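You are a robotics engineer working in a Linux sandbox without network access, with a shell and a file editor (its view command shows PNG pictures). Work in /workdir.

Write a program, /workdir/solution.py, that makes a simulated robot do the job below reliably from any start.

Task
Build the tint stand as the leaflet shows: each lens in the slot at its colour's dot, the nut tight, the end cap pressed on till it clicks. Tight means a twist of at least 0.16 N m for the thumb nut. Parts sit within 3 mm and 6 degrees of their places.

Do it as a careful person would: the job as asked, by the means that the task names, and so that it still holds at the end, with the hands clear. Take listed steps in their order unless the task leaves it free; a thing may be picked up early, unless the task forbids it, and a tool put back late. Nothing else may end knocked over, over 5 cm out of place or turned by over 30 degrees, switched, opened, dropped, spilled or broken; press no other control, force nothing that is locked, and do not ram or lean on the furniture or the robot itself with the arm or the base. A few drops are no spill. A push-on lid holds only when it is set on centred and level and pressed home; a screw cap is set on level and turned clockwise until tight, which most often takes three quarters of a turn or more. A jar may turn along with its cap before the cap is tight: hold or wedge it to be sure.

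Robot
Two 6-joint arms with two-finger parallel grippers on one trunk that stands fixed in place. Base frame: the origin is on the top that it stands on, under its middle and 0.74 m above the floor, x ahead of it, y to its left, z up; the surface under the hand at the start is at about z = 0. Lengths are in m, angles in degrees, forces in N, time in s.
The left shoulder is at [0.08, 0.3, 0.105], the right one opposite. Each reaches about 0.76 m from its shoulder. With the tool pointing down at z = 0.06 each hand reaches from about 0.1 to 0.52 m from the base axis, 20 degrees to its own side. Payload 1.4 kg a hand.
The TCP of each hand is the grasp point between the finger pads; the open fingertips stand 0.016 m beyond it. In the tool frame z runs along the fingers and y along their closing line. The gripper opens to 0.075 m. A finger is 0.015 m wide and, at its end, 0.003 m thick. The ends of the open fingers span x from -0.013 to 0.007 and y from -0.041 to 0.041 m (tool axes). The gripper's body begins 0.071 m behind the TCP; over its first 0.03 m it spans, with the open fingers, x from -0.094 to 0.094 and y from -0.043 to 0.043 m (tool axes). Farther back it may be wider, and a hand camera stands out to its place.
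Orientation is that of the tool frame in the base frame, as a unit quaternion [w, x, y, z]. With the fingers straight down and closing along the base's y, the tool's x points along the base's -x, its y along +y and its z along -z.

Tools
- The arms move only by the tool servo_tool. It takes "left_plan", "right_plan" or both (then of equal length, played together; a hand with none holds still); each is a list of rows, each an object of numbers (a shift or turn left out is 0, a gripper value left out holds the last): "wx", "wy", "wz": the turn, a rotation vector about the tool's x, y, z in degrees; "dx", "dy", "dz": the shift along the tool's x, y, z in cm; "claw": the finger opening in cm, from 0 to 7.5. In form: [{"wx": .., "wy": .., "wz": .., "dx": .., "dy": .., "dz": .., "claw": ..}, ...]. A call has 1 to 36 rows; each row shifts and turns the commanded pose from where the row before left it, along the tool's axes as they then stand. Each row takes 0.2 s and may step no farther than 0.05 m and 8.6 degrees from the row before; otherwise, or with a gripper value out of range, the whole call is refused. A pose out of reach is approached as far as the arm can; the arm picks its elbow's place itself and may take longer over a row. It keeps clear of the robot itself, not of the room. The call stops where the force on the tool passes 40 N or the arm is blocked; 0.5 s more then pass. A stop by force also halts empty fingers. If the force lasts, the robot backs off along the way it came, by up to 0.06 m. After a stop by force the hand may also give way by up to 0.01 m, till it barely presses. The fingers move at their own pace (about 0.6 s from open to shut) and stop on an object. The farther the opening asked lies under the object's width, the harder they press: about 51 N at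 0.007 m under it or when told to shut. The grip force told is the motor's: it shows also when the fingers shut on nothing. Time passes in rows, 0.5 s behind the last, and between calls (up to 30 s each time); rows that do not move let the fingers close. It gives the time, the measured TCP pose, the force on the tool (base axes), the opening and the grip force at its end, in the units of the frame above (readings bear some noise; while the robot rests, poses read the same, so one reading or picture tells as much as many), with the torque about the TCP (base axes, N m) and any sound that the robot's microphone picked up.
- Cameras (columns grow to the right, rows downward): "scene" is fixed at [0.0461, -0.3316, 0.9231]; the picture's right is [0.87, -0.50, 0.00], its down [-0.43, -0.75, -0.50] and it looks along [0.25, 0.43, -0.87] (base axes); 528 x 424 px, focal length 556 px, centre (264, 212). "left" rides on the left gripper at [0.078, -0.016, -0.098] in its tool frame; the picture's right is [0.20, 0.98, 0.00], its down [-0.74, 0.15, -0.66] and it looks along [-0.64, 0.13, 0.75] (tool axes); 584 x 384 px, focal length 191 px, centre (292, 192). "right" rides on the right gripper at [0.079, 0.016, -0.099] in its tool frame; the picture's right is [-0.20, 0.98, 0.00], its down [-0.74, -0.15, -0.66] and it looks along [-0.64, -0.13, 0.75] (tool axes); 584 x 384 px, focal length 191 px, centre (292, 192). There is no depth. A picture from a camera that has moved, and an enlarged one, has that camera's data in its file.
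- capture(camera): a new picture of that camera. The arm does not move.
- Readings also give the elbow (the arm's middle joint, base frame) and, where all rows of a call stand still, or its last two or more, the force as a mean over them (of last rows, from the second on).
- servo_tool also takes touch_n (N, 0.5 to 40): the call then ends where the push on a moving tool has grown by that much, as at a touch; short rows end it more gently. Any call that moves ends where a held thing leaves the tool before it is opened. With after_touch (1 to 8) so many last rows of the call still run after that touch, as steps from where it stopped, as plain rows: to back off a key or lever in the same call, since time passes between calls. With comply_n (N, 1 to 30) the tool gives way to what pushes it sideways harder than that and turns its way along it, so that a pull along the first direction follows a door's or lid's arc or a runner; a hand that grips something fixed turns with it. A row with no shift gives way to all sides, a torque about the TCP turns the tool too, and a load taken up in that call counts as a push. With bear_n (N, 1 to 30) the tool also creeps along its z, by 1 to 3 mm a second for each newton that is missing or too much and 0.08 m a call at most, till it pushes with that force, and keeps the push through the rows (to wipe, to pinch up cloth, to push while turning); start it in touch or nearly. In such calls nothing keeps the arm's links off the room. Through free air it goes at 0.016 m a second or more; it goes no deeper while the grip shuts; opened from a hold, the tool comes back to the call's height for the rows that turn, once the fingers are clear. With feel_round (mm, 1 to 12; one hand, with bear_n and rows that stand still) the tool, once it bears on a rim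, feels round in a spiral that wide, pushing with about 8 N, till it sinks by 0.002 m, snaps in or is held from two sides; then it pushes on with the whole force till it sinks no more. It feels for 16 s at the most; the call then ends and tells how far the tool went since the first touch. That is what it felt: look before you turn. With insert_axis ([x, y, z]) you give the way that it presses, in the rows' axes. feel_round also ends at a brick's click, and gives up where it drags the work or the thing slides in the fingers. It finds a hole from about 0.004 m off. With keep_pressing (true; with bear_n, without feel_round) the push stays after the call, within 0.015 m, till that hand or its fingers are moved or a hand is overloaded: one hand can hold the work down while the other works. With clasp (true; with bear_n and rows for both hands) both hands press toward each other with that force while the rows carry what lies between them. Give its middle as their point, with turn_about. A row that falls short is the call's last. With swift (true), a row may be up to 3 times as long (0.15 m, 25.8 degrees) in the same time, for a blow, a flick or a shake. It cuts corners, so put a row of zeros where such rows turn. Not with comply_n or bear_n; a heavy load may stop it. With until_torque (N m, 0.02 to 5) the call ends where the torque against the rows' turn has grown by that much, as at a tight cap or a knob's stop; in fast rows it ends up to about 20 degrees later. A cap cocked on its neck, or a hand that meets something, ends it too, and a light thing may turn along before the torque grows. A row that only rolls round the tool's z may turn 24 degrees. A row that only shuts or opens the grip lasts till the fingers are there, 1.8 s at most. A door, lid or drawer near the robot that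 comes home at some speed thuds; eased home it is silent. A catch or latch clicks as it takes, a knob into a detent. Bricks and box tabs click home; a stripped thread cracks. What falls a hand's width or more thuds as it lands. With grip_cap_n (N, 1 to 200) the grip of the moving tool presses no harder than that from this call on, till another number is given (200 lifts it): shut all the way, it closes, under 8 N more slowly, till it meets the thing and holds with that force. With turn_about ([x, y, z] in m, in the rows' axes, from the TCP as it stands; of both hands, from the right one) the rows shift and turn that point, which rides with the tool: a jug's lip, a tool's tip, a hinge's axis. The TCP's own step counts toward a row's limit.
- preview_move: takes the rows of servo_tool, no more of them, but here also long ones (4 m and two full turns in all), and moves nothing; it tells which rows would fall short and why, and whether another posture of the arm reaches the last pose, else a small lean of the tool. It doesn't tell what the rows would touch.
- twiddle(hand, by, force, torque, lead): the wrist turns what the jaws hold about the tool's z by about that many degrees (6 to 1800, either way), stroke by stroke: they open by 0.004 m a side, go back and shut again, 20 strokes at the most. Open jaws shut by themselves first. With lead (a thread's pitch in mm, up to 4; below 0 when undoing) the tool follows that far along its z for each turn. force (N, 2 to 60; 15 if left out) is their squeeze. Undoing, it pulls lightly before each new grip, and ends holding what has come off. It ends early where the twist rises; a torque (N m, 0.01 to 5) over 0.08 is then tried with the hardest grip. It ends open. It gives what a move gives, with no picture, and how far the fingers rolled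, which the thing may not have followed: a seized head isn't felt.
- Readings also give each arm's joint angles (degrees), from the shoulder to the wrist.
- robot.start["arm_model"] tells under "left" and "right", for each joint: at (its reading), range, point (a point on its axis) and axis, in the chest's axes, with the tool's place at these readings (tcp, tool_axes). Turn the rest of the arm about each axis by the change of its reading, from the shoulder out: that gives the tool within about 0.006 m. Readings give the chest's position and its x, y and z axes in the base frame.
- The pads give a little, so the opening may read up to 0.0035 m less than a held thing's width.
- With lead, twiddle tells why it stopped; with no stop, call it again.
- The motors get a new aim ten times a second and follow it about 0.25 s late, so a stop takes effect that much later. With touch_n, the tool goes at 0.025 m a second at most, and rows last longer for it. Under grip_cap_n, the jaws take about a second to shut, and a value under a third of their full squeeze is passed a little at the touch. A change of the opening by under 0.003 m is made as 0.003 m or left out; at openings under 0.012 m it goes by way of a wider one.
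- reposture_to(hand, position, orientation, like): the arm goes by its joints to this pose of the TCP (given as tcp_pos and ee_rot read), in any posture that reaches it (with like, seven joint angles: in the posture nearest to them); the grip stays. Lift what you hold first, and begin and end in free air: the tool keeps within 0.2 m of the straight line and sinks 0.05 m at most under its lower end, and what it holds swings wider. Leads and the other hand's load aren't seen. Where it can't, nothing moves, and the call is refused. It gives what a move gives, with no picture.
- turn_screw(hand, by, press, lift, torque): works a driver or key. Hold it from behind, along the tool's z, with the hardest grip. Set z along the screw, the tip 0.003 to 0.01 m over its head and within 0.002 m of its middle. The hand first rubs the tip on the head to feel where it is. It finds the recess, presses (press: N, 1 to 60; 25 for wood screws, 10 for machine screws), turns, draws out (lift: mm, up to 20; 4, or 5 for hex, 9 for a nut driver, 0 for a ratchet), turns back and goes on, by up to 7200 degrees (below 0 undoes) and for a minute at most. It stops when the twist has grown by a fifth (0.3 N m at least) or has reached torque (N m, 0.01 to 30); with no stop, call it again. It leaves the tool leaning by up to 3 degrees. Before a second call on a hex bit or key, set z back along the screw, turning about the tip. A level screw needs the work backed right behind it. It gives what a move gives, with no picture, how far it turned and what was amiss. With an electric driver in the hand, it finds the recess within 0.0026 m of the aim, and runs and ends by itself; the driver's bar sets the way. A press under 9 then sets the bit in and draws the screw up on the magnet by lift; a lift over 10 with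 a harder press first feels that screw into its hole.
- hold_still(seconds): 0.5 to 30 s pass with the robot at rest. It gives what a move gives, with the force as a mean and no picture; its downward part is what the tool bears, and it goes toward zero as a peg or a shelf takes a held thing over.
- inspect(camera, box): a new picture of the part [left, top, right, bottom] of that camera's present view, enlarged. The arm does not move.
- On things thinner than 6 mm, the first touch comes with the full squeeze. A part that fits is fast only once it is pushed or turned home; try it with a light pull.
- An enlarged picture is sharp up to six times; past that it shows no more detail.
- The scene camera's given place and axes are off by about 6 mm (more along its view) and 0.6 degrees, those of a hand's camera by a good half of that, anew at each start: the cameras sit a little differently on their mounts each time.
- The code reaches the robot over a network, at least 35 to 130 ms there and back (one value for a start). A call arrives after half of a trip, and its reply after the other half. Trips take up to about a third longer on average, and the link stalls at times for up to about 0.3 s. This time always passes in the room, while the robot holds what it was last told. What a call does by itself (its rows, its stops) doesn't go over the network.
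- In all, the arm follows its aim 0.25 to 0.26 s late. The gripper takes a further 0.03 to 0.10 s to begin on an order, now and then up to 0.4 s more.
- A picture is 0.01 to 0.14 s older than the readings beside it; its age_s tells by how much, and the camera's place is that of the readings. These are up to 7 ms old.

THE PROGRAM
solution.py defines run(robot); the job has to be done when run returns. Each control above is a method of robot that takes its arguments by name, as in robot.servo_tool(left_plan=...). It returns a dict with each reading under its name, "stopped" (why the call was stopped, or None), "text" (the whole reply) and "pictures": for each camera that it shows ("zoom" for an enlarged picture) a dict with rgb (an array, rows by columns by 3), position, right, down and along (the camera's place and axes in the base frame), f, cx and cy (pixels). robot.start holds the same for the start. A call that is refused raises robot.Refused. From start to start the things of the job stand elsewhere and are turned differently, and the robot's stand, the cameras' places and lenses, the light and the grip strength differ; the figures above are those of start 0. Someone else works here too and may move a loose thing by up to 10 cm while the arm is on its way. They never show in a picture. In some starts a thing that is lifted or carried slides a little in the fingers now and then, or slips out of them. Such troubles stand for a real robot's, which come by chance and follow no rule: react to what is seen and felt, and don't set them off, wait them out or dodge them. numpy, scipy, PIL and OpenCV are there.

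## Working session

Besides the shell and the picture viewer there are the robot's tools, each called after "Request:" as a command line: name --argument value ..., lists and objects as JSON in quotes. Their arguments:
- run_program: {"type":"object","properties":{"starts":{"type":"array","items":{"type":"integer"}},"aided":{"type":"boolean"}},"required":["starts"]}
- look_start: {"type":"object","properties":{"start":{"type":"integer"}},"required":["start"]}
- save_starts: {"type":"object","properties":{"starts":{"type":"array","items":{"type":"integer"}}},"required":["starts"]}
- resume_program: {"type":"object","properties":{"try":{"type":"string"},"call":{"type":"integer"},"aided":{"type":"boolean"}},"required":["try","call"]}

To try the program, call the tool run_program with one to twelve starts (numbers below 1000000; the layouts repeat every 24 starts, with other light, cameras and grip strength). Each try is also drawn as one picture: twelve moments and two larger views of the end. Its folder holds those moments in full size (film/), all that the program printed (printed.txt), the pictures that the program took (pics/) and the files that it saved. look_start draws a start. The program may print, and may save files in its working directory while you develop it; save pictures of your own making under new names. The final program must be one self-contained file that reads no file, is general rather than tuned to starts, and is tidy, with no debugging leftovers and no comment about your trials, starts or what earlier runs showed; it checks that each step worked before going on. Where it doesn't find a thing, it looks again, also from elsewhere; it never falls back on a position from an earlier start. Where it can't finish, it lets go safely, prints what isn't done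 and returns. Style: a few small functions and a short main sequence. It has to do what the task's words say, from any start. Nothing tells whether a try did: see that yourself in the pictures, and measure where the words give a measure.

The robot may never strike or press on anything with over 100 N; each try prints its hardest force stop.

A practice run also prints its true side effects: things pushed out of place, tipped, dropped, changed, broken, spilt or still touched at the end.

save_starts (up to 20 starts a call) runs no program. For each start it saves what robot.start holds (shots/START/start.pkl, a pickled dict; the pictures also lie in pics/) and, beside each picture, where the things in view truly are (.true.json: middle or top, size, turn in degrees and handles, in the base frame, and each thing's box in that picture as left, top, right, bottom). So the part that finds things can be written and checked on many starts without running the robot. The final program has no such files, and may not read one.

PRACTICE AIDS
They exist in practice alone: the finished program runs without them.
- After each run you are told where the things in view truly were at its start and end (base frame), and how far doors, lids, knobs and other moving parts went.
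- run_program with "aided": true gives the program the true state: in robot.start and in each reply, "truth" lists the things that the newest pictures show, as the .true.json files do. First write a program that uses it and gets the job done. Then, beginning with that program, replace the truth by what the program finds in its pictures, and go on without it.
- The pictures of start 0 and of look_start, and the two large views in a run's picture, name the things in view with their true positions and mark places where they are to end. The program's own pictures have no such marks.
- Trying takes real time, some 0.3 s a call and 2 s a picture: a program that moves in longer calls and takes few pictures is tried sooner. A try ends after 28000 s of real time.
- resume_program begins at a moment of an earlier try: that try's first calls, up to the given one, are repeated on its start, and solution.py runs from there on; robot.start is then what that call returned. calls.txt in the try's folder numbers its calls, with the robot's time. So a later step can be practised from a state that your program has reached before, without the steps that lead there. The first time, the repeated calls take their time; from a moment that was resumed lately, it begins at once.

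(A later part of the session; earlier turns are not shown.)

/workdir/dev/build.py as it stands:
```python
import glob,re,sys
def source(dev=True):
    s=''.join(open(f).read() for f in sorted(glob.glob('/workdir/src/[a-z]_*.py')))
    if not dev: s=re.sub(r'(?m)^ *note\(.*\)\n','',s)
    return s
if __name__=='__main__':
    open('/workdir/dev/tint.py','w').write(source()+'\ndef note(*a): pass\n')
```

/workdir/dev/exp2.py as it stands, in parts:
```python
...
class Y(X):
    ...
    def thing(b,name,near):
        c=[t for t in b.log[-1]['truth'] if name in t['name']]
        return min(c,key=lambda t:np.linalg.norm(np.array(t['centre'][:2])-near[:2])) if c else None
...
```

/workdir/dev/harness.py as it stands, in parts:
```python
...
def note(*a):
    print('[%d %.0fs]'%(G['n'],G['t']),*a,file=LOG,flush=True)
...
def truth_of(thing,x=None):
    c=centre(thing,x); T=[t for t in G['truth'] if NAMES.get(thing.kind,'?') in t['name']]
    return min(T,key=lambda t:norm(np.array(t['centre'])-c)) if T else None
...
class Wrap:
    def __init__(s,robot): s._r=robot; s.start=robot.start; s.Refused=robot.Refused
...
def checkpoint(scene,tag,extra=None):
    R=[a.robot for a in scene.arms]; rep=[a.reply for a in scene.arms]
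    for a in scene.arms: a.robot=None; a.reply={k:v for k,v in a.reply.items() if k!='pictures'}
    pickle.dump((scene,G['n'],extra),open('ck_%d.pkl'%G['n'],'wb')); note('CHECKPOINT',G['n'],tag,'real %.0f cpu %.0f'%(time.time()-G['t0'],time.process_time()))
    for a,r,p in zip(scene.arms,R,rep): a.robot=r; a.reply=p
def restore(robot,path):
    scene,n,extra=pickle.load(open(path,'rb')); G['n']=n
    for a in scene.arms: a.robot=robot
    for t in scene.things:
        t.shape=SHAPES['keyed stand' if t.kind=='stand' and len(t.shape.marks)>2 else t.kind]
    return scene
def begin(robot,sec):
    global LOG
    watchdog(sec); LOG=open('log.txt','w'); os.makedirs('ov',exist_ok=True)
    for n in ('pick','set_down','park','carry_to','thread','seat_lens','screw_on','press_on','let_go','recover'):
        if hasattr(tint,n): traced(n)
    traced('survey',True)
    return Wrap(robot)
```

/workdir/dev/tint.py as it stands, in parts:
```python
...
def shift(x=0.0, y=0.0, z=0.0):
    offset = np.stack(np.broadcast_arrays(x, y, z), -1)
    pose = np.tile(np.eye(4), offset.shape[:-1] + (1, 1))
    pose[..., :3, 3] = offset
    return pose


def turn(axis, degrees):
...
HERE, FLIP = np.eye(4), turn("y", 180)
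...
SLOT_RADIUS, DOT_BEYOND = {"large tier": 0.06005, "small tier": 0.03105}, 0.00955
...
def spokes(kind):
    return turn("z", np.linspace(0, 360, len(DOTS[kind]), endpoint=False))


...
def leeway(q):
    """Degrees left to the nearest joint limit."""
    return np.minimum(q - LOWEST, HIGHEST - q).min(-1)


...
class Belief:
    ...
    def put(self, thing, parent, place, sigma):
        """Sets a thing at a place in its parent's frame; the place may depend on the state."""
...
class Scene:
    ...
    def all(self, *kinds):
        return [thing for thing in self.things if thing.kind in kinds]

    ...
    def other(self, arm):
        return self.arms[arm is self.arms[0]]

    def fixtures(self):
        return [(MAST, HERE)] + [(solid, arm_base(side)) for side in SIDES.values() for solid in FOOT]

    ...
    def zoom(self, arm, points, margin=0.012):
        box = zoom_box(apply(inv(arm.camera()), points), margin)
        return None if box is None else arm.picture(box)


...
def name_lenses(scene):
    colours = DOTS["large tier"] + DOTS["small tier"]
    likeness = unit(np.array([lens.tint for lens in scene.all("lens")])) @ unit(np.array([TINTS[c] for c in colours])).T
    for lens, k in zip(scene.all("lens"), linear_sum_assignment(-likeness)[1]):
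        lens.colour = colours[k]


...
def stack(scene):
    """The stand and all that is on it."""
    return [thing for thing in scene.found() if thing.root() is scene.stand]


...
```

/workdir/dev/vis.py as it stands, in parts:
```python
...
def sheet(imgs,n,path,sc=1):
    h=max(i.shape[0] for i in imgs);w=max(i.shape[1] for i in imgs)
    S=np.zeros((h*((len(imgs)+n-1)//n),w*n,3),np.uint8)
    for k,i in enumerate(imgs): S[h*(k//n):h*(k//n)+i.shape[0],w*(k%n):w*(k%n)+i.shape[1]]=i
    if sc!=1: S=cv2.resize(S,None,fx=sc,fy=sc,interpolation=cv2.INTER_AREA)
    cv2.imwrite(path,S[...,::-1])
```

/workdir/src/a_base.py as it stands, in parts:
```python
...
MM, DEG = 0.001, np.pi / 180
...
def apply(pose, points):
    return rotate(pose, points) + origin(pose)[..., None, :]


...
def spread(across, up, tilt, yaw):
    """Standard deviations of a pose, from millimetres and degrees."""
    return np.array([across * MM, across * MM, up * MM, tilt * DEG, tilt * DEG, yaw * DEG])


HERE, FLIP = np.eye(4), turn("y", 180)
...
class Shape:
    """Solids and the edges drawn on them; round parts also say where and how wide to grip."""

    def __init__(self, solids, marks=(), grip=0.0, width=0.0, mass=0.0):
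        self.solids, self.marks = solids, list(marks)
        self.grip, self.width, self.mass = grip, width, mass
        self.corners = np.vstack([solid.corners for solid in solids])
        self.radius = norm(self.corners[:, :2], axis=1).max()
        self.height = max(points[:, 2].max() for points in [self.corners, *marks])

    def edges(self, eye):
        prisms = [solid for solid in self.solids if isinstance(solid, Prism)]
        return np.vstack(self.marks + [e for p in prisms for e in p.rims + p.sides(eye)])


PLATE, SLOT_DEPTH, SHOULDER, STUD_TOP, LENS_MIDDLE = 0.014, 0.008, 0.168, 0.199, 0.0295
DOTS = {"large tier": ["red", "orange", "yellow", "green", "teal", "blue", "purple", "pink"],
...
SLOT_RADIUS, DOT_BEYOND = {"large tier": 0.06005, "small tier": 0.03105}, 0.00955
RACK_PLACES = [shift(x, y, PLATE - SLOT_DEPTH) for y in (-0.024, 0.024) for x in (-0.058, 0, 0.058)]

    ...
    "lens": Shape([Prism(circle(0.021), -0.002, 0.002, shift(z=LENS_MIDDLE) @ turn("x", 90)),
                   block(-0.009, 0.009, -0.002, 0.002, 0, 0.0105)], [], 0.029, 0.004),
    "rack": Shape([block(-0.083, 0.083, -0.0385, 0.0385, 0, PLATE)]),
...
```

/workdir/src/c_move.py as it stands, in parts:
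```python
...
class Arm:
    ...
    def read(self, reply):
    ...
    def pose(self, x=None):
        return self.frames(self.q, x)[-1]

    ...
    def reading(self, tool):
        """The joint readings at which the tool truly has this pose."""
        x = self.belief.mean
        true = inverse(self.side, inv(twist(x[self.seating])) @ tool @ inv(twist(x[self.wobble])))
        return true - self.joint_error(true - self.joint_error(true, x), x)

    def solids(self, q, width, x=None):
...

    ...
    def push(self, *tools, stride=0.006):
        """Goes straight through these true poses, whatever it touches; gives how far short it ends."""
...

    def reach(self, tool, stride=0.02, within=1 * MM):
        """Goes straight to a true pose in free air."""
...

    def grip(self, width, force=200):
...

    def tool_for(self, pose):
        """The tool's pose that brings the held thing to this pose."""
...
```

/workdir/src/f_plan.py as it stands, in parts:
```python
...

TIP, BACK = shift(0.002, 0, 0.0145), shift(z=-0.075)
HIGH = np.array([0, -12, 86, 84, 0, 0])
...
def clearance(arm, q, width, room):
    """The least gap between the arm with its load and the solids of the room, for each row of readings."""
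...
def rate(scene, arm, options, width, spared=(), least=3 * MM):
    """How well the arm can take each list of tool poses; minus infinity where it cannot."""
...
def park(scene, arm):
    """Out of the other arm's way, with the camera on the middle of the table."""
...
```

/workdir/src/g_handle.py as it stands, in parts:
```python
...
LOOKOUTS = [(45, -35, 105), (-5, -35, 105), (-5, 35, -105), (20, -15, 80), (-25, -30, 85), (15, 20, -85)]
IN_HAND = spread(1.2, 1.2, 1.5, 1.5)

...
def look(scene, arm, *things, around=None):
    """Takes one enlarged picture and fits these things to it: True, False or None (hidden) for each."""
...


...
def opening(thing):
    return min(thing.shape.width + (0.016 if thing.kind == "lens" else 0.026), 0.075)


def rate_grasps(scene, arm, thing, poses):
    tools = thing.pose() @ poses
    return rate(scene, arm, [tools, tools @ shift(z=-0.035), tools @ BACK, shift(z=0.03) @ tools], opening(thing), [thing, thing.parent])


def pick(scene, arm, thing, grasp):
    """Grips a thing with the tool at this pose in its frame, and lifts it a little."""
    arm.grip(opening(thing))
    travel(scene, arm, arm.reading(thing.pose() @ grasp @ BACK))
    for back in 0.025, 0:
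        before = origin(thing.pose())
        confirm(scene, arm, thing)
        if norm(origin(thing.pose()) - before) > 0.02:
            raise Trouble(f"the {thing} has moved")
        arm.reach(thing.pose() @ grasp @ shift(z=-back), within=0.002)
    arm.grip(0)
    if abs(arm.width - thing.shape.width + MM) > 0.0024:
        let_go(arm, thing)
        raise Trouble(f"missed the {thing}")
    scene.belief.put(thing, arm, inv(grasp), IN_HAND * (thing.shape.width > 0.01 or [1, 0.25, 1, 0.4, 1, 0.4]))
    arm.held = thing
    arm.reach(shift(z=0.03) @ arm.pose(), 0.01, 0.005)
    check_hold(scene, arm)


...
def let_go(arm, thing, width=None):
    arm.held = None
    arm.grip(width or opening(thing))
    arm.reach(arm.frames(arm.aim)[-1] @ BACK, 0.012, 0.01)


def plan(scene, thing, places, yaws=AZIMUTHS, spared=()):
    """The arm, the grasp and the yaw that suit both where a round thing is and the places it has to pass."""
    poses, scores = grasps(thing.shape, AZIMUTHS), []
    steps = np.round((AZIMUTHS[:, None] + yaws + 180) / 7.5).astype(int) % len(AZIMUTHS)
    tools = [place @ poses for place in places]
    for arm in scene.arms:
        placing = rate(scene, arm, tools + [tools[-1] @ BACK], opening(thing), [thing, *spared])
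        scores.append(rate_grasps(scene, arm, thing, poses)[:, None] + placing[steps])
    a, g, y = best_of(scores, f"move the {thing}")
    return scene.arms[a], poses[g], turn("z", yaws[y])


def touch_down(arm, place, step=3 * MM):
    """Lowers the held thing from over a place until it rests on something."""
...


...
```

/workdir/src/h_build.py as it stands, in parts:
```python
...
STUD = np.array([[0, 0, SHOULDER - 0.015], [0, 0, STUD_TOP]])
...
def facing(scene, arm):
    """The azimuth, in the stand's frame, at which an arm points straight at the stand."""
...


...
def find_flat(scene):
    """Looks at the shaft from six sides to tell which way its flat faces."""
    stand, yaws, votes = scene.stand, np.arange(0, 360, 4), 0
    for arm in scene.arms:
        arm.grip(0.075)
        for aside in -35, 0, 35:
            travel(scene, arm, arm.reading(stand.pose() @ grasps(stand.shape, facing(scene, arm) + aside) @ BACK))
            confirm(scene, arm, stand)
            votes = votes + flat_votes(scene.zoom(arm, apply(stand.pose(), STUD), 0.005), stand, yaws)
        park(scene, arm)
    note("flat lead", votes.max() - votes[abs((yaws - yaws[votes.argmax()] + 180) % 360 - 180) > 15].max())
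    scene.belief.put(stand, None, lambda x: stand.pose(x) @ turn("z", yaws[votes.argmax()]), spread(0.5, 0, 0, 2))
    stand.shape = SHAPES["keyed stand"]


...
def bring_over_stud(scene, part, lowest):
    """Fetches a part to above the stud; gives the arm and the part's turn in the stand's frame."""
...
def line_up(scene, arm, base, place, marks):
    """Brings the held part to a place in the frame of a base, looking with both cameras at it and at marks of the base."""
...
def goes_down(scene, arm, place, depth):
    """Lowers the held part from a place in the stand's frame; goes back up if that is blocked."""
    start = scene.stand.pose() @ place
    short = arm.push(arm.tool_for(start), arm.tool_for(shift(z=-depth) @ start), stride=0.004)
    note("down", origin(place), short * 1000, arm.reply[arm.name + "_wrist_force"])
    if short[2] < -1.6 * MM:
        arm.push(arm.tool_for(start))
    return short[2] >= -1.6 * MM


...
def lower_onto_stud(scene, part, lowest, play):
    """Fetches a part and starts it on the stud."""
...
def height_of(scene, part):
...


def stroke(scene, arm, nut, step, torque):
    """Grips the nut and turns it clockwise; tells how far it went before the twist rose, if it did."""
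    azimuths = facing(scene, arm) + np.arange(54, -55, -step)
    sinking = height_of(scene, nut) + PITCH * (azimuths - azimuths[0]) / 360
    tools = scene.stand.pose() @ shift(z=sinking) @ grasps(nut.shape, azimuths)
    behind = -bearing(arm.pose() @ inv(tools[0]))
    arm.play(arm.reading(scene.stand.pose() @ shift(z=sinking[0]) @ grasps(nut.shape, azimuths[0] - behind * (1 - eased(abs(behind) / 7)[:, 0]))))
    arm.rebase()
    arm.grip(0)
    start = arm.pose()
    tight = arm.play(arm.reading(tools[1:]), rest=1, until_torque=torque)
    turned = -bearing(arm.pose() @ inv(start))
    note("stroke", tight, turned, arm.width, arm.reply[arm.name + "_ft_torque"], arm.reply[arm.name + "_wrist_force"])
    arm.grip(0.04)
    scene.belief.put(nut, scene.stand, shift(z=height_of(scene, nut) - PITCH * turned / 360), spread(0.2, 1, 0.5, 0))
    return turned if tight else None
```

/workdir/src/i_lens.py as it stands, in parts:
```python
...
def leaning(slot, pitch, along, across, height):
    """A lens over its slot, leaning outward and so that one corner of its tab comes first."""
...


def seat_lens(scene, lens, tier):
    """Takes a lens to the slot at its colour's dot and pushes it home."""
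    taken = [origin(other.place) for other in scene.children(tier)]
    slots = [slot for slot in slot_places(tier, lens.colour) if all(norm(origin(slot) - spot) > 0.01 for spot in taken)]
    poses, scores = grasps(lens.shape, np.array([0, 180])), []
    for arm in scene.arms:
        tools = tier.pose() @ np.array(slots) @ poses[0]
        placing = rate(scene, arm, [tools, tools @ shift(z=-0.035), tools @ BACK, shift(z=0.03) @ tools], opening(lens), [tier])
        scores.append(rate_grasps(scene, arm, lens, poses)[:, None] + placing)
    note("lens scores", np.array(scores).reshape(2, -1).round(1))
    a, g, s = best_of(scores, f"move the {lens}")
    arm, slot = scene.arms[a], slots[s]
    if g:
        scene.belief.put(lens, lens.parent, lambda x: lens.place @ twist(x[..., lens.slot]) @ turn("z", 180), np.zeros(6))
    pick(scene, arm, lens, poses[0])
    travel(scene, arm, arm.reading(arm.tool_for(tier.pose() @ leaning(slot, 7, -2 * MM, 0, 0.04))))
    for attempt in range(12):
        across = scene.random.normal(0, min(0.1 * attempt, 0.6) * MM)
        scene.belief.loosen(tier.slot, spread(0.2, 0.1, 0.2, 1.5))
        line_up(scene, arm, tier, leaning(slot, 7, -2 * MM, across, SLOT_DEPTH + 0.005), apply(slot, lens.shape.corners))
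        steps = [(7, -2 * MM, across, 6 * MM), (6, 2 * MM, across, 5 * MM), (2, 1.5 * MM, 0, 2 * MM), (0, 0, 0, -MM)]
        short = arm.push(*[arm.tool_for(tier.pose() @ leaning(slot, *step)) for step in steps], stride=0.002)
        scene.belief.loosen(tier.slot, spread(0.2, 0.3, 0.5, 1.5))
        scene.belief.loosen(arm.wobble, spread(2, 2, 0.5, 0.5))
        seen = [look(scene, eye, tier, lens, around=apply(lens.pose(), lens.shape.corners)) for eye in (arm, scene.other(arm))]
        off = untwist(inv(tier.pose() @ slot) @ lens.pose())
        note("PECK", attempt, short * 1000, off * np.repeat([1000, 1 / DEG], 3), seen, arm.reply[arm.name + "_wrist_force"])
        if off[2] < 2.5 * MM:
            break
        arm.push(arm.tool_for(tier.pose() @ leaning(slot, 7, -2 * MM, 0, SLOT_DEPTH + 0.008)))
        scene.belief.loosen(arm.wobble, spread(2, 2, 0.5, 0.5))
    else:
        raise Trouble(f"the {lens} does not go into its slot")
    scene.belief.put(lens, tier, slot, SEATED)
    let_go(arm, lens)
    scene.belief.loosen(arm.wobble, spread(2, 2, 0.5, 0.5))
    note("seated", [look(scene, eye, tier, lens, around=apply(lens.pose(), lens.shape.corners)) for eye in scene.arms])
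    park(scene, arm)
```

```bash
cd /workdir && sed -i 's/TIP, BACK = shift(0.002, 0, 0.0145), shift(z=-0.075)/TIP, BACK = shift(0.002, 0, 0.0145), shift(z=-0.05)/' src/f_plan.py && python3 dev/build.py && cat > /tmp/r.py <<'E'
import sys; sys.path.insert(0,'/workdir/dev')
from harness import *
import harness; harness.LOG=sys.stdout
scene=restore(None,'/workdir/runs/040_start11/ck_259.pkl')
for a in scene.arms:
    for s in (a.offsets,a.seating,a.wobble): scene.belief.mean[s]=0
stand=scene.stand; scene.belief.mean[stand.slot]=0
def G(lean,up): return shift(z=.029+up)@turn('y',-lean)@FLIP@inv(TIP)
opts=[(28,0),(28,.008),(14,.008)]
def ev(x,y,yaw,verbose=False):
    S=shift(x,y)@turn('z',yaw); out=[]
    for kind,h in (('large tier',.028),('small tier',.086)):
        sl=np.array([S@shift(z=h)@sp@shift(SLOT_RADIUS[kind],0,.004)@turn('z',w) for sp in spokes(kind) for w in (90,-90)])
        for arm in scene.arms:
            o=scene.other(arm)
            room=[(s,S) for s in stand.shape.solids]+o.solids(o.q,o.width)+scene.fixtures()
            best=np.full(len(sl)//2,-99.); B=[]
            for lean,up in opts:
                T=sl@G(lean,up)
                q=arm.reading(np.stack([T,T@BACK,shift(z=.025)@T],1))
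                gaps=clearance(arm,q.reshape(-1,6),.016,room).reshape(-1,3).min(1)*1000
                m=np.minimum(leeway(q).min(1),gaps).reshape(-1,2).max(1); B.append(m)
                if verbose: print(kind,arm.name,lean,up,leeway(q).min(1).round(0),gaps.round(0))
            out.append(np.max(B,0).min())
    return out
for x in (.18,.20,.22,.24,.26,.28):
    for y in (0,.03,.06):
        print(x,y,' | '.join(' '.join('%3.0f'%v for v in ev(x,y,yaw)) for yaw in (-15,0,15,45)))
ev(.24,0,0,True)
E
python3 /tmp/r.py
```

```text
0.18 0  -6 -18 -17  -7 | -25 -25 -11 -11 | -18  -6  -7 -17 | -25 -25  -2  -2
0.18 0.03  -7 -17 -15 -10 |  -3 -30 -12 -12 | -20 -12  -7 -20 |  -3 -30  -2 -19
0.18 0.06  -9 -12 -14 -18 |   2 -30 -11 -11 | -13 -28  -8 -18 |   2 -30  -2 -27
0.2 0  -8 -21 -14  -6 | -14 -14  -4  -4 | -21  -8  -6 -14 | -14 -14  -2  -2
0.2 0.03 -10 -20 -15  -9 |   5 -28  -7  -7 | -23   1  -7  -4 |   5 -28  -2  -4
0.2 0.06 -12  -5  -4 -17 |   1 -19  -5  -4 |  -3 -11  -4  -5 |   1 -19  -2  -7
0.22 0   2 -10  -4  -4 |   2   2  -4  -4 | -10   2  -4  -4 |   2   2  -3  -3
0.22 0.03  -2  -3  -4  -8 |  10  -8  -4  -4 |  -8  -2  -4  -4 |  10  -8  -3  -4
0.22 0.06  -2  -5  -4 -17 |  10  -2  -4  -4 |   8  -8  -4  -4 |  10  -2  -4  -4
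0.24 0  -0   9  -4  -4 |   8   8  -2  -2 |   9  -0  -4  -4 |   8   8  -4  -4
0.24 0.03   4   4  -4  -7 |   8   6  -2  -2 |  10  -6  -2  -2 |   8   6  -4  -5
0.24 0.06   7  -5  -2 -17 |   8   3  -2  -3 |  10 -17  -2  -2 |   8   3  -4  -8
0.26 0  -1  10  -2  -3 |   4   4  -2  -2 |  10  -1  -3  -2 |   4   4  -7  -7
0.26 0.03   4   4  -2  -7 |   5   2  -2  -2 |  10  -9  -2  -2 |   5   2  -6  -9
0.26 0.06   8  -5  -2 -19 |   6  -3  -2  -3 |  10 -19  -2  -2 |   6  -3  -6 -15
0.28 0  -2  10  -2  -3 |   0   0  -2  -2 |  10  -2  -3  -2 |   0   0 -11 -11
0.28 0.03   4   4  -2  -7 |   2  -3  -2  -2 |  10 -12  -2  -2 |   2  -3  -9 -15
0.28 0.06   9  -7  -2 -22 |   4 -15  -2  -3 |  10 -19  -2  -2 |   4 -15  -8 -23
large tier left 28 0 [-36.  35. -59.  44. -21.  27.  16.  -4.  40. -46.  41. -45.  19. -23. -12.   8.] [ 8. 12. 10. 10. 10. 10. 10. 10. 10. 10. 10.  3. 10. 10. 10. 10.]
large tier left 28 0.008 [-42.  33. -59.  42. -21.  25.  14.  -4.  38. -46.  39. -45.  17. -27. -15.   6.] [ 8. 12. 10. 10. 10. 10. 10. 10. 10. 10. 10.  7. 10. 10. 10. 10.]
large tier left 14 0.008 [-25.  17. -58.  24. -11.  18.  13.   5.  23. -41.  21. -40.   9.  -8.  -4.   4.] [12. 12. 10. 10. 10. 10. 10. 10. 10. 10. 10. 10. 10. 10. 10. 10.]
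large tier right 28 0 [ 35. -35.   8. -12. -23.  19. -45.  41. -46.  40.  -4.  16.  27. -21.  43. -59.] [12. 12. 10. 10. 10. 10.  6. 10. 10. 10. 10. 10. 10. 10. 10. 10.]
large tier right 28 0.008 [ 33. -42.   6. -15. -27.  17. -45.  39. -46.  38.  -4.  14.  25. -21.  42. -59.] [12. 12. 10. 10. 10. 10. 10. 10. 10. 10. 10. 10. 10. 10. 10. 10.]
large tier right 14 0.008 [ 17. -25.   4.  -4.  -8.   9. -40.  21. -41.  23.   5.  13.  18. -11.  24. -58.] [12. 12. 10. 10. 10. 10. 10. 10. 10. 10. 10. 10. 10. 10. 10. 10.]
small tier left 28 0 [-48.  23. -27.  13.  26. -43.   8. -43.] [-4. -4. -4. -4. -4. -4. -4. -4.]
small tier left 28 0.008 [-49.  21. -29.  11.  24. -50.   6. -44.] [-2. -2. -2. -2. -2. -2. -2. -2.]
small tier left 14 0.008 [-29.   5. -15.   3.   8. -37.  -2. -21.] [-4. -4. -4. -4. -4. -4. -4. -4.]
small tier right 28 0 [ 23. -48. -43.   8. -43.  26.  13. -27.] [-4. -4. -4. -4. -4. -4. -4. -4.]
small tier right 28 0.008 [ 21. -49. -43.   6. -50.  24.  11. -29.] [-2. -2. -2. -2. -2. -2. -2. -2.]
small tier right 14 0.008 [  5. -29. -21.  -2. -37.   8.   3. -15.] [-4. -4. -4. -4. -4. -4. -4. -4.]
```

```bash
cd /workdir && python3 - <<'E'
import re
def sub(p,a,b,n=1):
    s=open(p).read(); assert a in s,(p,a); open(p,'w').write(s.replace(a,b) if n==0 else s.replace(a,b,n))
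A='src/a_base.py'
sub(A,'def __init__(self, solids, marks=(), grip=0.0, width=0.0, mass=0.0):','def __init__(self, solids, marks=(), grip=0.0, width=0.0, mass=0.0, back=0.06):')
sub(A,'self.grip, self.width, self.mass = grip, width, mass','self.grip, self.width, self.mass, self.back = grip, width, mass, shift(z=-back)')
sub(A,'"""Solids and the edges drawn on them; round parts also say where and how wide to grip."""','"""Solids and the edges drawn on them; for parts also the grip\'s height and width, and the way back from it."""')
sub(A,'PLATE, SLOT_DEPTH, SHOULDER, STUD_TOP, LENS_MIDDLE = 0.014, 0.008,','PLATE, SLOT_DEPTH, SHOULDER, STUD_TOP, LENS_MIDDLE = 0.014, 0.010,')
sub(A,'shift(x, y, PLATE - SLOT_DEPTH) for y','shift(x, y, 0.006) for y')
sub(A,'[], 0.029, 0.004),','[], 0.037, 0.004, back=0.035),')
sub('src/f_plan.py','TIP, BACK = shift(0.002, 0, 0.0145), shift(z=-0.05)','TIP = shift(0.002, 0, 0.0145)')
G='src/g_handle.py'
sub(G,'''    return min(thing.shape.width + (0.016 if thing.kind == "lens" else 0.026), 0.075)''','''    return min(thing.shape.width + (0.014 if thing.kind == "lens" else 0.026), 0.075)''')
sub(G,'''    tools = thing.pose() @ poses
    return rate(scene, arm, [tools, tools @ shift(z=-0.035), tools @ BACK, shift(z=0.03) @ tools], opening(thing), [thing, thing.parent])
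''','''    return rate_tools(scene, arm, thing, thing.pose() @ poses, [thing.parent])


def rate_tools(scene, arm, thing, tools, spared):
    """How well the arm can grip or release a thing at each pose, with the ways there and up."""
    back = thing.shape.back
    return rate(scene, arm, [tools, tools @ (back + HERE) / 2, tools @ back, LIFT @ tools], opening(thing), [thing, *spared])
''')
sub(G,'IN_HAND = spread(1.2, 1.2, 1.5, 1.5)','IN_HAND, LIFT = spread(1.2, 1.2, 1.5, 1.5), shift(z=0.028)')
sub(G,'thing.pose() @ grasp @ BACK','thing.pose() @ grasp @ thing.shape.back')
sub(G,'arm.reach(shift(z=0.03) @ arm.pose(), 0.01, 0.005)','arm.reach(LIFT @ arm.pose(), 0.01, 0.005)')
sub(G,'[-1] @ BACK, 0.012, 0.01)','[-1] @ thing.shape.back, 0.012, 0.01)')
sub(G,'tools[-1] @ BACK]','tools[-1] @ thing.shape.back]')
sub(G,'for back in 0.025, 0:','for back in 0.02, 0:')
sub('src/h_build.py','facing(scene, arm) + aside) @ BACK','facing(scene, arm) + aside) @ shift(z=-0.075)')
I='src/i_lens.py'
sub(I,'''        tools = tier.pose() @ np.array(slots) @ poses[0]
        placing = rate(scene, arm, [tools, tools @ shift(z=-0.035), tools @ BACK, shift(z=0.03) @ tools], opening(lens), [tier])
''','''        placing = rate_tools(scene, arm, lens, tier.pose() @ np.array(slots) @ poses[0], stack(scene))
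''')
sub(I,'leaning(slot, 7, -2 * MM, 0, 0.04)','leaning(slot, 7, -2 * MM, 0, 0.026)')
sub(I,'steps = [(7, -2 * MM, across, 6 * MM), (6, 2 * MM, across, 5 * MM), (2, 1.5 * MM, 0, 2 * MM), (0, 0, 0, -MM)]','steps = [(7, -2 * MM, across, 8 * MM), (6, 2 * MM, across, 7 * MM), (2, 1.5 * MM, 0, 4 * MM), (0, 0, 0, 0)]')
sub(I,'let_go(arm, lens)','let_go(arm, lens, 0.0135)')
E
grep -n BACK src/*.py; python3 dev/build.py
cat > solution.py <<'E'
import sys; sys.path.insert(0,'/workdir/dev')
from harness import *
def lenses(robot):
    scene=restore(robot,'/workdir/runs/033_start11/ck_226.pkl')
    for a in scene.arms: tint.park(scene,a)
    name_lenses(scene)
    tier=scene.all('large tier')[0]
    for c in ('blue','teal','green','yellow','pink','purple','orange','red'):
        lens=[l for l in scene.all('lens') if l.colour==c][0]
        try: tint.seat_lens(scene,lens,tier); checkpoint(scene,c)
        except Trouble as e:
            if 'no pose' not in str(e): raise
def top(robot):
    scene=restore(robot,'/workdir/runs/033_start11/ck_357.pkl')
    for a in scene.arms: tint.park(scene,a)
    nut=scene.all('nut')[0]; stand=scene.stand; tier=scene.all('small tier')[0]
    arm,turned=lower_onto_stud(scene,nut,.17,0)
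    def say(t):
        r=arm.reply; h=arm.name
        note(t,'F',r[h+'_wrist_force'],'M',r[h+'_ft_torque'],arm.width,r['stopped'])
    def yaw():
        scene.zoom(scene.other(arm),apply(stand.pose(),STUD),.1); return truth_of(stand) and truth_of(stand)['yaw']
    touch_down(arm,stand.pose()@shift(z=.179)@turned); say('touched %.4f'%height_of(scene,nut))
    arm.grip(.04); arm.held=None
    scene.belief.put(nut,stand,shift(z=.177),spread(.3,3,1,0)); look(scene,arm,nut); note(height_of(scene,nut))
    for k in range(32):
        t=stroke(scene,arm,nut,4,.2)
        if k<2 or k%3==0 or t is not None: look(scene,arm,nut); note('H',height_of(scene,nut))
        if t is not None and height_of(scene,nut)<.172: break
    note('yaw',yaw())
    for tq in (.2,.25,.3):
        stroke(scene,arm,nut,1.5,tq); look(scene,arm,nut); note('H',height_of(scene,nut),'yaw',yaw())
    let_go(arm,nut); tint.park(scene,arm); checkpoint(scene,'nut')
    cap=scene.all('cap')[0]
    arm,turned=bring_over_stud(scene,cap,.186)
    line_up(scene,arm,stand,shift(z=STUD_TOP+.004)@turned,STUD)
    for z in np.arange(.197,.165,-.003):
        short=arm.push(arm.tool_for(stand.pose()@shift(z=z)@turned),stride=.003); say('z %.3f short %s'%(z,short*1000))
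        if 'click' in arm.reply['text'] or arm.reply[arm.name+'_wrist_force'][2]>27: break
    arm.push(arm.tool_for(stand.pose()@shift(z=.186)@turned))
    let_go(arm,cap); scene.belief.put(cap,stand,shift(z=.187),spread(.3,3,1,0))
    for a in scene.arms: look(scene,a,cap); note('H',height_of(scene,cap))
    tint.park(scene,arm); checkpoint(scene,'end')
def run(robot):
    t=robot.start['time']; robot=begin(robot,1500)
    (lenses if t<450 else top)(robot)
E
```

```text
(no output)
```

Request:
resume_program --try "033_start11" --call 226 --aided true

```text
start 11: the program ran to its end; ended at 696 s after 177 calls; force stops 0; side effects: none; picture: runs/041_start11/film.png
truly, at the start (base frame, m): spindle base middle [0.198, -0.064, 0.1], turned 13.0 degrees; foot collar middle [0.562, -0.278, 0.007], turned 144.0 degrees; sample lens middle [0.447, -0.359, 0.031], turned -90.0 degrees; sample lens middle [0.422, 0.254, 0.031], turned -103.0 degrees; sample lens middle [0.399, -0.301, 0.031], turned -90.0 degrees; sample lens middle [0.482, 0.299, 0.031], turned -103.0 degrees; sample lens middle [0.447, -0.243, 0.031], turned -90.0 degrees; sample lens middle [0.449, 0.367, 0.031], turned -103.0 degrees; sample lens middle [0.399, -0.359, 0.031], turned -90.0 degrees; sample lens middle [0.496, 0.356, 0.031], turned -103.0 degrees; large tier middle [0.216, 0.155, 0.015], turned -27.0 degrees; sample lens middle [0.399, -0.243, 0.031], turned -90.0 degrees; sample lens middle [0.436, 0.31, 0.031], turned -103.0 degrees; sample lens middle [0.469, 0.243, 0.031], turned -103.0 degrees; sample lens middle [0.447, -0.301, 0.031], turned -90.0 degrees; small tier middle [0.23, -0.33, 0.015], turned -124.0 degrees
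truly, at the end (base frame, m): spindle base middle [0.223, 0.005, 0.1], turned 13.0 degrees; sample lens middle [0.238, -0.053, 0.057], turned 14.0 degrees; sample lens middle [0.275, -0.026, 0.057], turned 59.0 degrees; sample lens middle [0.283, 0.02, 0.057], turned -76.0 degrees; sample lens middle [0.254, 0.057, 0.057], turned 149.0 degrees; sample lens middle [0.447, -0.243, 0.031], turned -90.0 degrees; sample lens middle [0.172, 0.036, 0.057], turned 59.0 degrees; sample lens middle [0.167, -0.009, 0.057], turned 104.0 degrees; sample lens middle [0.496, 0.356, 0.031], turned -104.0 degrees; large tier middle [0.223, 0.005, 0.043], turned 14.0 degrees; sample lens middle [0.399, -0.243, 0.031], turned -90.0 degrees; sample lens middle [0.469, 0.243, 0.031], turned -104.0 degrees; sample lens middle [0.447, -0.301, 0.031], turned -90.0 degrees; small tier middle [0.23, -0.33, 0.015], turned -124.0 degrees; tier spacer middle [0.379, -0.09, 0.014], turned 113.0 degrees; name drum middle [0.431, 0.095, 0.013], turned 15.0 degrees
```

Request:
resume_program --try "033_start11" --call 357 --aided true

```text
start 11: the program crashed; ended at 756 s after 80 calls; force stops 0; side effects: ts nut is still touched; picture: runs/042_start11/film.png
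truly, at the start (base frame, m): spindle base middle [0.198, -0.064, 0.1], turned 13.0 degrees; foot collar middle [0.562, -0.278, 0.007], turned 144.0 degrees; sample lens middle [0.447, -0.359, 0.031], turned -90.0 degrees; sample lens middle [0.422, 0.254, 0.031], turned -103.0 degrees; sample lens middle [0.399, -0.301, 0.031], turned -90.0 degrees; sample lens middle [0.482, 0.299, 0.031], turned -103.0 degrees; sample lens middle [0.447, -0.243, 0.031], turned -90.0 degrees; sample lens middle [0.449, 0.367, 0.031], turned -103.0 degrees; sample lens middle [0.399, -0.359, 0.031], turned -90.0 degrees; sample lens middle [0.496, 0.356, 0.031], turned -103.0 degrees; large tier middle [0.216, 0.155, 0.015], turned -27.0 degrees; sample lens middle [0.399, -0.243, 0.031], turned -90.0 degrees; sample lens middle [0.436, 0.31, 0.031], turned -103.0 degrees; sample lens middle [0.469, 0.243, 0.031], turned -103.0 degrees; sample lens middle [0.447, -0.301, 0.031], turned -90.0 degrees; small tier middle [0.23, -0.33, 0.015], turned -124.0 degrees
truly, at the end (base frame, m): spindle base middle [0.224, 0.005, 0.1], turned 13.0 degrees; sample lens middle [0.447, -0.359, 0.031], turned -90.0 degrees; sample lens middle [0.422, 0.254, 0.031], turned -103.0 degrees; sample lens middle [0.399, -0.301, 0.031], turned -90.0 degrees; sample lens middle [0.482, 0.299, 0.031], turned -103.0 degrees; sample lens middle [0.447, -0.243, 0.031], turned -90.0 degrees; sample lens middle [0.399, -0.359, 0.031], turned -90.0 degrees; sample lens middle [0.496, 0.356, 0.031], turned -103.0 degrees; large tier middle [0.224, 0.006, 0.043], turned 14.0 degrees; sample lens middle [0.399, -0.243, 0.031], turned -90.0 degrees; sample lens middle [0.469, 0.243, 0.031], turned -103.0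 degrees; sample lens middle [0.447, -0.301, 0.031], turned -90.0 degrees; small tier middle [0.224, 0.005, 0.101], turned 9.0 degrees; tier spacer middle [0.224, 0.006, 0.13], turned -142.0 degrees; name drum middle [0.224, 0.005, 0.157], turned -16.0 degrees; thumb nut middle [0.221, 0.002, 0.213], turned 38.0 degrees
Traceback (most recent call last):
  File "solution.py", line 46, in run
    (lenses if t<450 else top)(robot)
    ~~~~~~~~~~~~~~~~~~~~~~~~~~^^^^^^^
  File "solution.py", line 17, in top
    arm,turned=lower_onto_stud(scene,nut,.17,0)
               ~~~~~~~~~~~~~~~^^^^^^^^^^^^^^^^^
  File "/workdir/dev/tint.py", line 1329, in lower_onto_stud
    raise Trouble(f"the {part} does not go over the stud")
tint.Trouble: the nut does not go over the stud
```

```bash
cd /workdir; grep -v '  fit' runs/041_start11/log.txt | cut -c1-200; echo; grep -v '  fit' runs/042_start11/log.txt | cut -c1-200
```

```text
[226 0s] park left
[227 391s] park right
[228 395s] seat_lens blue lens large tier
[228 395s] lens scores [[ -5. -inf -inf -inf]
 [-inf -inf -inf -inf]]
[228 395s] pick left blue lens
[243 425s] line up [ 0.9  2.5 10.2  0.3 -0.4  0.4]
[247 430s] line up [-0.  -0.2  0.2  0.1 -0.  -0.1]
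[251 438s] PECK 0 [ 0.0027  0.3478 -0.2113] [-0.3004 -0.482   0.1875 -0.2066  0.1202 -0.2536] [[np.True_, np.True_], [np.True_, np.True_]] [1.2, -0.7, 1.1]
[251 438s] let_go left blue lens
[255 442s] seated [[np.True_, np.True_], [np.True_, np.True_]]
[255 442s] park left
[256 447s] CHECKPOINT 256 blue real 53 cpu 5
[256 447s] seat_lens teal lens large tier
[256 447s] lens scores [[-inf -inf -inf -inf]
 [-inf -inf -inf -inf]]
[256 447s] !! Trouble in seat_lens no pose to move the teal lens
[256 447s] seat_lens green lens large tier
[256 447s] lens scores [[-inf -4.9 -inf -inf]
 [-inf -inf -inf -inf]]
[256 447s] pick left green lens
[271 473s] line up [-0.4  1.1 11.6  0.5 -0.7  0.5]
[274 475s] line up [ 0.  -0.4 -0.6 -0.  -0.1 -0.1]
[278 484s] PECK 0 [ 0.143  -0.6132 -0.276 ] [-0.4895  0.2935  0.2818  0.1003  0.0314  0.5937] [[np.True_, np.True_], [np.True_, np.True_]] [3.0, -3.2, 1.2]
[278 484s] let_go left green lens
[282 488s] seated [[np.True_, np.True_], [np.True_, np.True_]]
[282 488s] park left
[283 492s] CHECKPOINT 283 green real 96 cpu 8
[283 492s] seat_lens yellow lens large tier
[283 492s] lens scores [[-inf -inf -inf -inf]
 [-5.2 -inf -5.2 -inf]]
[283 492s] pick right yellow lens
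[297 510s] line up [-1.2  1.   9.  -0.6  0.3  0. ]
[301 514s] line up [ 0.5  0.3 -0.5 -0.1  0.2  0.3]
[308 527s] PECK 0 [-0.3177  0.1522 -0.2597] [-0.5483  0.155   0.1047 -0.5865  0.1308 -0.6339] [[np.True_, np.True_], [np.True_, np.True_]] [2.6, 4.2, 2.4]
[308 527s] let_go right yellow lens
[312 531s] seated [[np.True_, np.True_], [np.True_, np.True_]]
[312 531s] park right
[313 535s] CHECKPOINT 313 yellow real 137 cpu 11
[313 535s] seat_lens pink lens large tier
[313 535s] lens scores [[-inf -inf -inf -inf]
 [-inf -inf -inf -inf]]
[313 535s] !! Trouble in seat_lens no pose to move the pink lens
[313 535s] seat_lens purple lens large tier
[313 535s] lens scores [[-inf -inf -inf -inf]
 [-inf -5.6 -inf -5. ]]
[313 535s] pick right purple lens
[329 566s] line up [-1.9 -1.4 11.  -0.3 -0.3 -0.5]
[333 571s] line up [ 0.2 -0.1 -0.1  0.1  0.   0.2]
[337 579s] PECK 0 [ 0.2094 -0.1163 -0.4266] [ 0.0778  0.276  -0.2443 -0.2373  0.1544  0.2094] [[np.True_, np.True_], [np.True_, np.True_]] [2.5, 3.8, 2.0]
[337 579s] let_go right purple lens
[341 584s] seated [[np.True_, np.True_], [np.True_, np.True_]]
[341 584s] park right
[342 589s] CHECKPOINT 342 purple real 182 cpu 15
[342 589s] seat_lens orange lens large tier
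[342 589s] lens scores [[-inf -5.2 -inf -5.8]
 [-inf -inf -inf -inf]]
[342 589s] pick left orange lens
[358 620s] line up [-3.4  0.4  8.4 -0.4  0.4  0.7]
[361 623s] line up [-1.   0.6 -0.9 -0.1  0.1  0.2]
[368 636s] PECK 0 [ 0.1217  0.1162 -0.1038] [ 0.0643 -0.4359  0.1155  0.0371  0.1847  0.7328] [[np.True_, np.True_], [np.True_, np.True_]] [2.4, -3.6, 2.3]
[368 636s] let_go left orange lens
[372 641s] seated [[np.True_, np.True_], [np.True_, np.True_]]
[372 641s] park left
[373 646s] CHECKPOINT 373 orange real 237 cpu 18
[373 646s] seat_lens red lens large tier
[373 646s] lens scores [[-inf -inf -inf -inf]
 [-5.8 -inf -5.  -inf]]
[373 646s] pick right red lens
[389 673s] line up [-1.4 -0.  10.7  0.   0.3 -0.6]
[393 677s] line up [-0.2  0.3  0.1  0.2  0.1 -0.1]
[398 687s] PECK 0 [ 0.6176  0.1585 -0.8769] [-0.7351 -0.1083  0.4352  0.0766  0.2442 -0.6568] [[np.True_, np.True_], [np.True_, np.True_]] [3.0, 3.1, 0.5]
[398 687s] let_go right red lens
[402 691s] seated [[np.True_, np.True_], [np.True_, np.True_]]
[402 691s] park right
[403 696s] CHECKPOINT 403 red real 287 cpu 22

[357 0s] park left
[358 635s] park right
[359 639s] pick right nut
[371 659s] line up [-1.7  1.1  6.5  0.   0.4 -0. ]
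[374 661s] line up [ 0.6 -0.3 -0.6 -0.2  0.1  0. ]
[376 666s] down [0.    0.    0.203] [ 0.7635  1.2268 -6.9178] [-0.9, -1.6, 11.4]
[379 668s] line up [ 1.1  0.2  1.7  0.3 -0.5  0. ]
[383 677s] down [0.    0.    0.203] [ 0.4448  1.1532 -5.8621] [-1.0, -2.4, 15.0]
[386 679s] line up [ 0.2 -0.1 -1.2  0.  -0.1 -0.4]
[389 686s] down [0.    0.    0.203] [-0.5103  1.3831 -5.7832] [-3.0, -2.2, 13.3]
[392 688s] line up [ 0.8  0.6 -0.8 -0.1 -0.   0.6]
[394 693s] down [0.    0.    0.203] [-0.3594  1.2879 -5.0766] [-0.7, -0.3, 12.1]
[397 695s] line up [-0.1 -1.  -0.  -0.1 -0.2 -0.6]
[400 702s] down [0.    0.    0.203] [ 0.9351  1.751  -5.0511] [-1.8, -1.9, 10.8]
[403 704s] line up [ 0.   0.3  0.4  0.  -0.2  0. ]
[407 712s] down [0.    0.    0.203] [ 0.0777  1.5893 -5.4111] [-1.8, -1.6, 11.7]
[410 714s] line up [ 0.5 -0.2  0.8 -0.1 -0.   0. ]
[415 724s] down [0.    0.    0.203] [ 0.8916  1.5672 -5.3974] [-0.4, -1.1, 11.6]
[418 726s] line up [-0.1  0.4  0.7  0.  -0.2 -0.1]
[420 731s] down [0.    0.    0.203] [ 0.9732  1.6984 -5.1738] [-1.1, -2.4, 13.5]
[423 733s] line up [ 1.3 -0.4 -0.7 -0.1 -0.1  0.2]
[428 743s] down [0.    0.    0.203] [-0.3044  1.0732 -5.4355] [-1.6, -1.0, 11.8]
[431 745s] line up [ 1.5 -0.1  0.4 -0.2 -0.1  0.2]
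[436 754s] down [0.    0.    0.203] [ 0.41    1.4345 -5.3501] [-0.8, -1.0, 11.9]
```

```bash
cd /workdir && sed -n 1,45p runs/042_start11/log.txt | cut -c1-200; cd runs/042_start11; python3 -c "
import sys; sys.path.insert(0,'/workdir/dev')
import vis,glob,cv2
f=sorted(glob.glob('ov/*'))[:14]; print(f)
vis.sheet([cv2.imread(x)[...,::-1] for x in f[1:3]+f[7:11]],2,'/tmp/s.png',1.3)"
```

```text
[357 0s] park left
[358 635s] park right
[359 639s] pick right nut
[362 644s]   fit right nut 0.51 moved [-0.2 -0.1 -0.  -0.  -0.  -0. ] 
[364 646s]   fit right nut 0.5 moved [ 0.1  0.1 -0.   0.  -0.   0. ] 
[368 652s]   fit right nut 0.62 moved [ 0.9  0.  -0.2  0.2 -0.   0. ] 
[370 659s]   fit right stand 0.62 moved [ 0.1 -0.1  0.   0.   0.   0. ] err [ 3.5 -3.3 -0.1] dyaw 0 tilt 0 z [0.0, 0.199]
[370 659s]   fit right nut 0.83 moved [ 0.8 -0.1 -0.5  0.   0.3 -0. ] 
[371 659s]   fit left stand 0.72 moved [ 0.1 -0.1  0.   0.   0.   0. ] err [ 3.5 -3.5 -0.1] dyaw 0 tilt 0 z [0.0, 0.199]
[371 659s]   fit left nut 0.43 moved [ 0.1  0.3 -0.9 -0.1  0.4  0.1] 
[371 659s] line up [-1.7  1.1  6.5  0.   0.4 -0. ]
[373 661s]   fit right stand 0.07 moved [ 0.  0. -0.  0.  0.  0.] err [ 3.5 -3.5 -0.1] dyaw 0 tilt 0 z [0.0, 0.199]
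[373 661s]   fit right nut 0.83 moved [ 0.5  0.  -0.3 -0.   0.  -0. ] 
[374 661s]   fit left stand 0.8 moved [ 0.1 -0.   0.   0.   0.   0. ] err [ 3.5 -3.5 -0.1] dyaw 0 tilt 0 z [0.0, 0.199]
[374 661s]   fit left nut 0.44 moved [-0.4  0.7 -1.2 -0.6  0.   0.1] 
[374 661s] line up [ 0.6 -0.3 -0.6 -0.2  0.1  0. ]
[376 666s] down [0.    0.    0.203] [ 0.7635  1.2268 -6.9178] [-0.9, -1.6, 11.4]
[378 668s]   fit right stand 0.42 moved [ 0.1  0.1 -0.   0.   0.  -0. ] err [ 3.5 -3.6 -0.1] dyaw 0 tilt 0 z [0.0, 0.199]
[378 668s]   fit right nut 0.85 moved [ 0.5  0.  -0.3 -0.  -0.   0. ] 
[379 668s]   fit left stand 0.72 moved [ 0. -0. -0.  0. -0.  0.] err [ 3.4 -3.6 -0.1] dyaw 0 tilt 0 z [0.0, 0.199]
[379 668s]   fit left nut 0.42 moved [-0.7  0.8 -1.2 -0.7  0.   0.1] 
[379 668s] line up [ 1.1  0.2  1.7  0.3 -0.5  0. ]
[383 677s] down [0.    0.    0.203] [ 0.4448  1.1532 -5.8621] [-1.0, -2.4, 15.0]
[385 679s]   fit right stand 0.89 moved [ 0.1  0.   0.  -0.   0.   0. ] err [ 3.5 -3.7 -0.1] dyaw 0 tilt 0 z [0.0, 0.199]
[385 679s]   fit right nut 0.83 moved [ 0.4 -0.  -0.2 -0.   0.  -0. ] 
[386 679s]   fit left stand 0.7 moved [ 0. -0. -0. -0. -0.  0.] err [ 3.5 -3.7 -0.1] dyaw 0 tilt 0 z [0.0, 0.199]
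[386 679s]   fit left nut 0.42 moved [-0.2  0.3 -0.7 -0.5 -0.1  0.1] 
[386 679s] line up [ 0.2 -0.1 -1.2  0.  -0.1 -0.4]
[389 686s] down [0.    0.    0.203] [-0.5103  1.3831 -5.7832] [-3.0, -2.2, 13.3]
[391 688s]   fit right stand 0.85 moved [-0. -0. -0.  0. -0. -0.] err [ 3.5 -3.7 -0.1] dyaw 0 tilt 0 z [0.0, 0.199]
[391 688s]   fit right nut 0.84 moved [ 0.3  0.  -0.2  0.  -0.1  0. ] 
[392 688s]   fit left stand 0.61 moved [ 0. -0. -0. -0.  0.  0.] err [ 3.5 -3.7 -0.1] dyaw 0 tilt 0 z [0.0, 0.199]
[392 688s]   fit left nut 0.45 moved [ 0.3  0.3 -1.  -0.3 -0.1  0. ] 
[392 688s] line up [ 0.8  0.6 -0.8 -0.1 -0.   0.6]
[394 693s] down [0.    0.    0.203] [-0.3594  1.2879 -5.0766] [-0.7, -0.3, 12.1]
[396 695s]   fit right stand 0.85 moved [ 0.  0.  0. -0.  0.  0.] err [ 3.5 -3.9 -0.1] dyaw 0 tilt 0 z [0.0, 0.199]
[396 695s]   fit right nut 0.88 moved [ 0.1 -0.  -0.   0.1  0.   0. ] 
[397 695s]   fit left stand 0.7 moved [ 0. -0. -0. -0.  0.  0.] err [ 3.5 -3.9 -0.1] dyaw 0 tilt 0 z [0.0, 0.199]
[397 695s]   fit left nut 0.37 moved [-0.9  0.3  0.3 -0.   0.1  0. ] 
[397 695s] line up [-0.1 -1.  -0.  -0.1 -0.2 -0.6]
[400 702s] down [0.    0.    0.203] [ 0.9351  1.751  -5.0511] [-1.8, -1.9, 10.8]
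[402 704s]   fit right stand 0.79 moved [-0.1  0.  -0.   0.  -0.  -0. ] err [ 3.5 -3.8 -0.1] dyaw 0 tilt 0 z [0.0, 0.199]
[402 704s]   fit right nut 0.83 moved [ 0.1 -0.  -0.   0.1  0.   0. ] 
[403 704s]   fit left stand 0.58 moved [ 0. -0. -0. -0. -0.  0.] err [ 3.5 -3.8 -0.1] dyaw 0 tilt 0 z [0.0, 0.199]
[403 704s]   fit left nut 0.4 moved [-0.7  0.2 -0.  -0.5  0.   0.2] 
['ov/0362_001_nut.jpg', 'ov/0364_002_nut.jpg', 'ov/0368_003_nut.jpg', 'ov/0370_004_stand.jpg', 'ov/0370_005_nut.jpg', 'ov/0371_006_stand.jpg', 'ov/0371_007_nut.jpg', 'ov/0373_008_stand.jpg', 'ov/0373_009_nut.jpg', 'ov/0374_010_stand.jpg', 'ov/0374_011_nut.jpg', 'ov/0378_012_stand.jpg', 'ov/0378_013_nut.jpg', 'ov/0379_014_stand.jpg']
```

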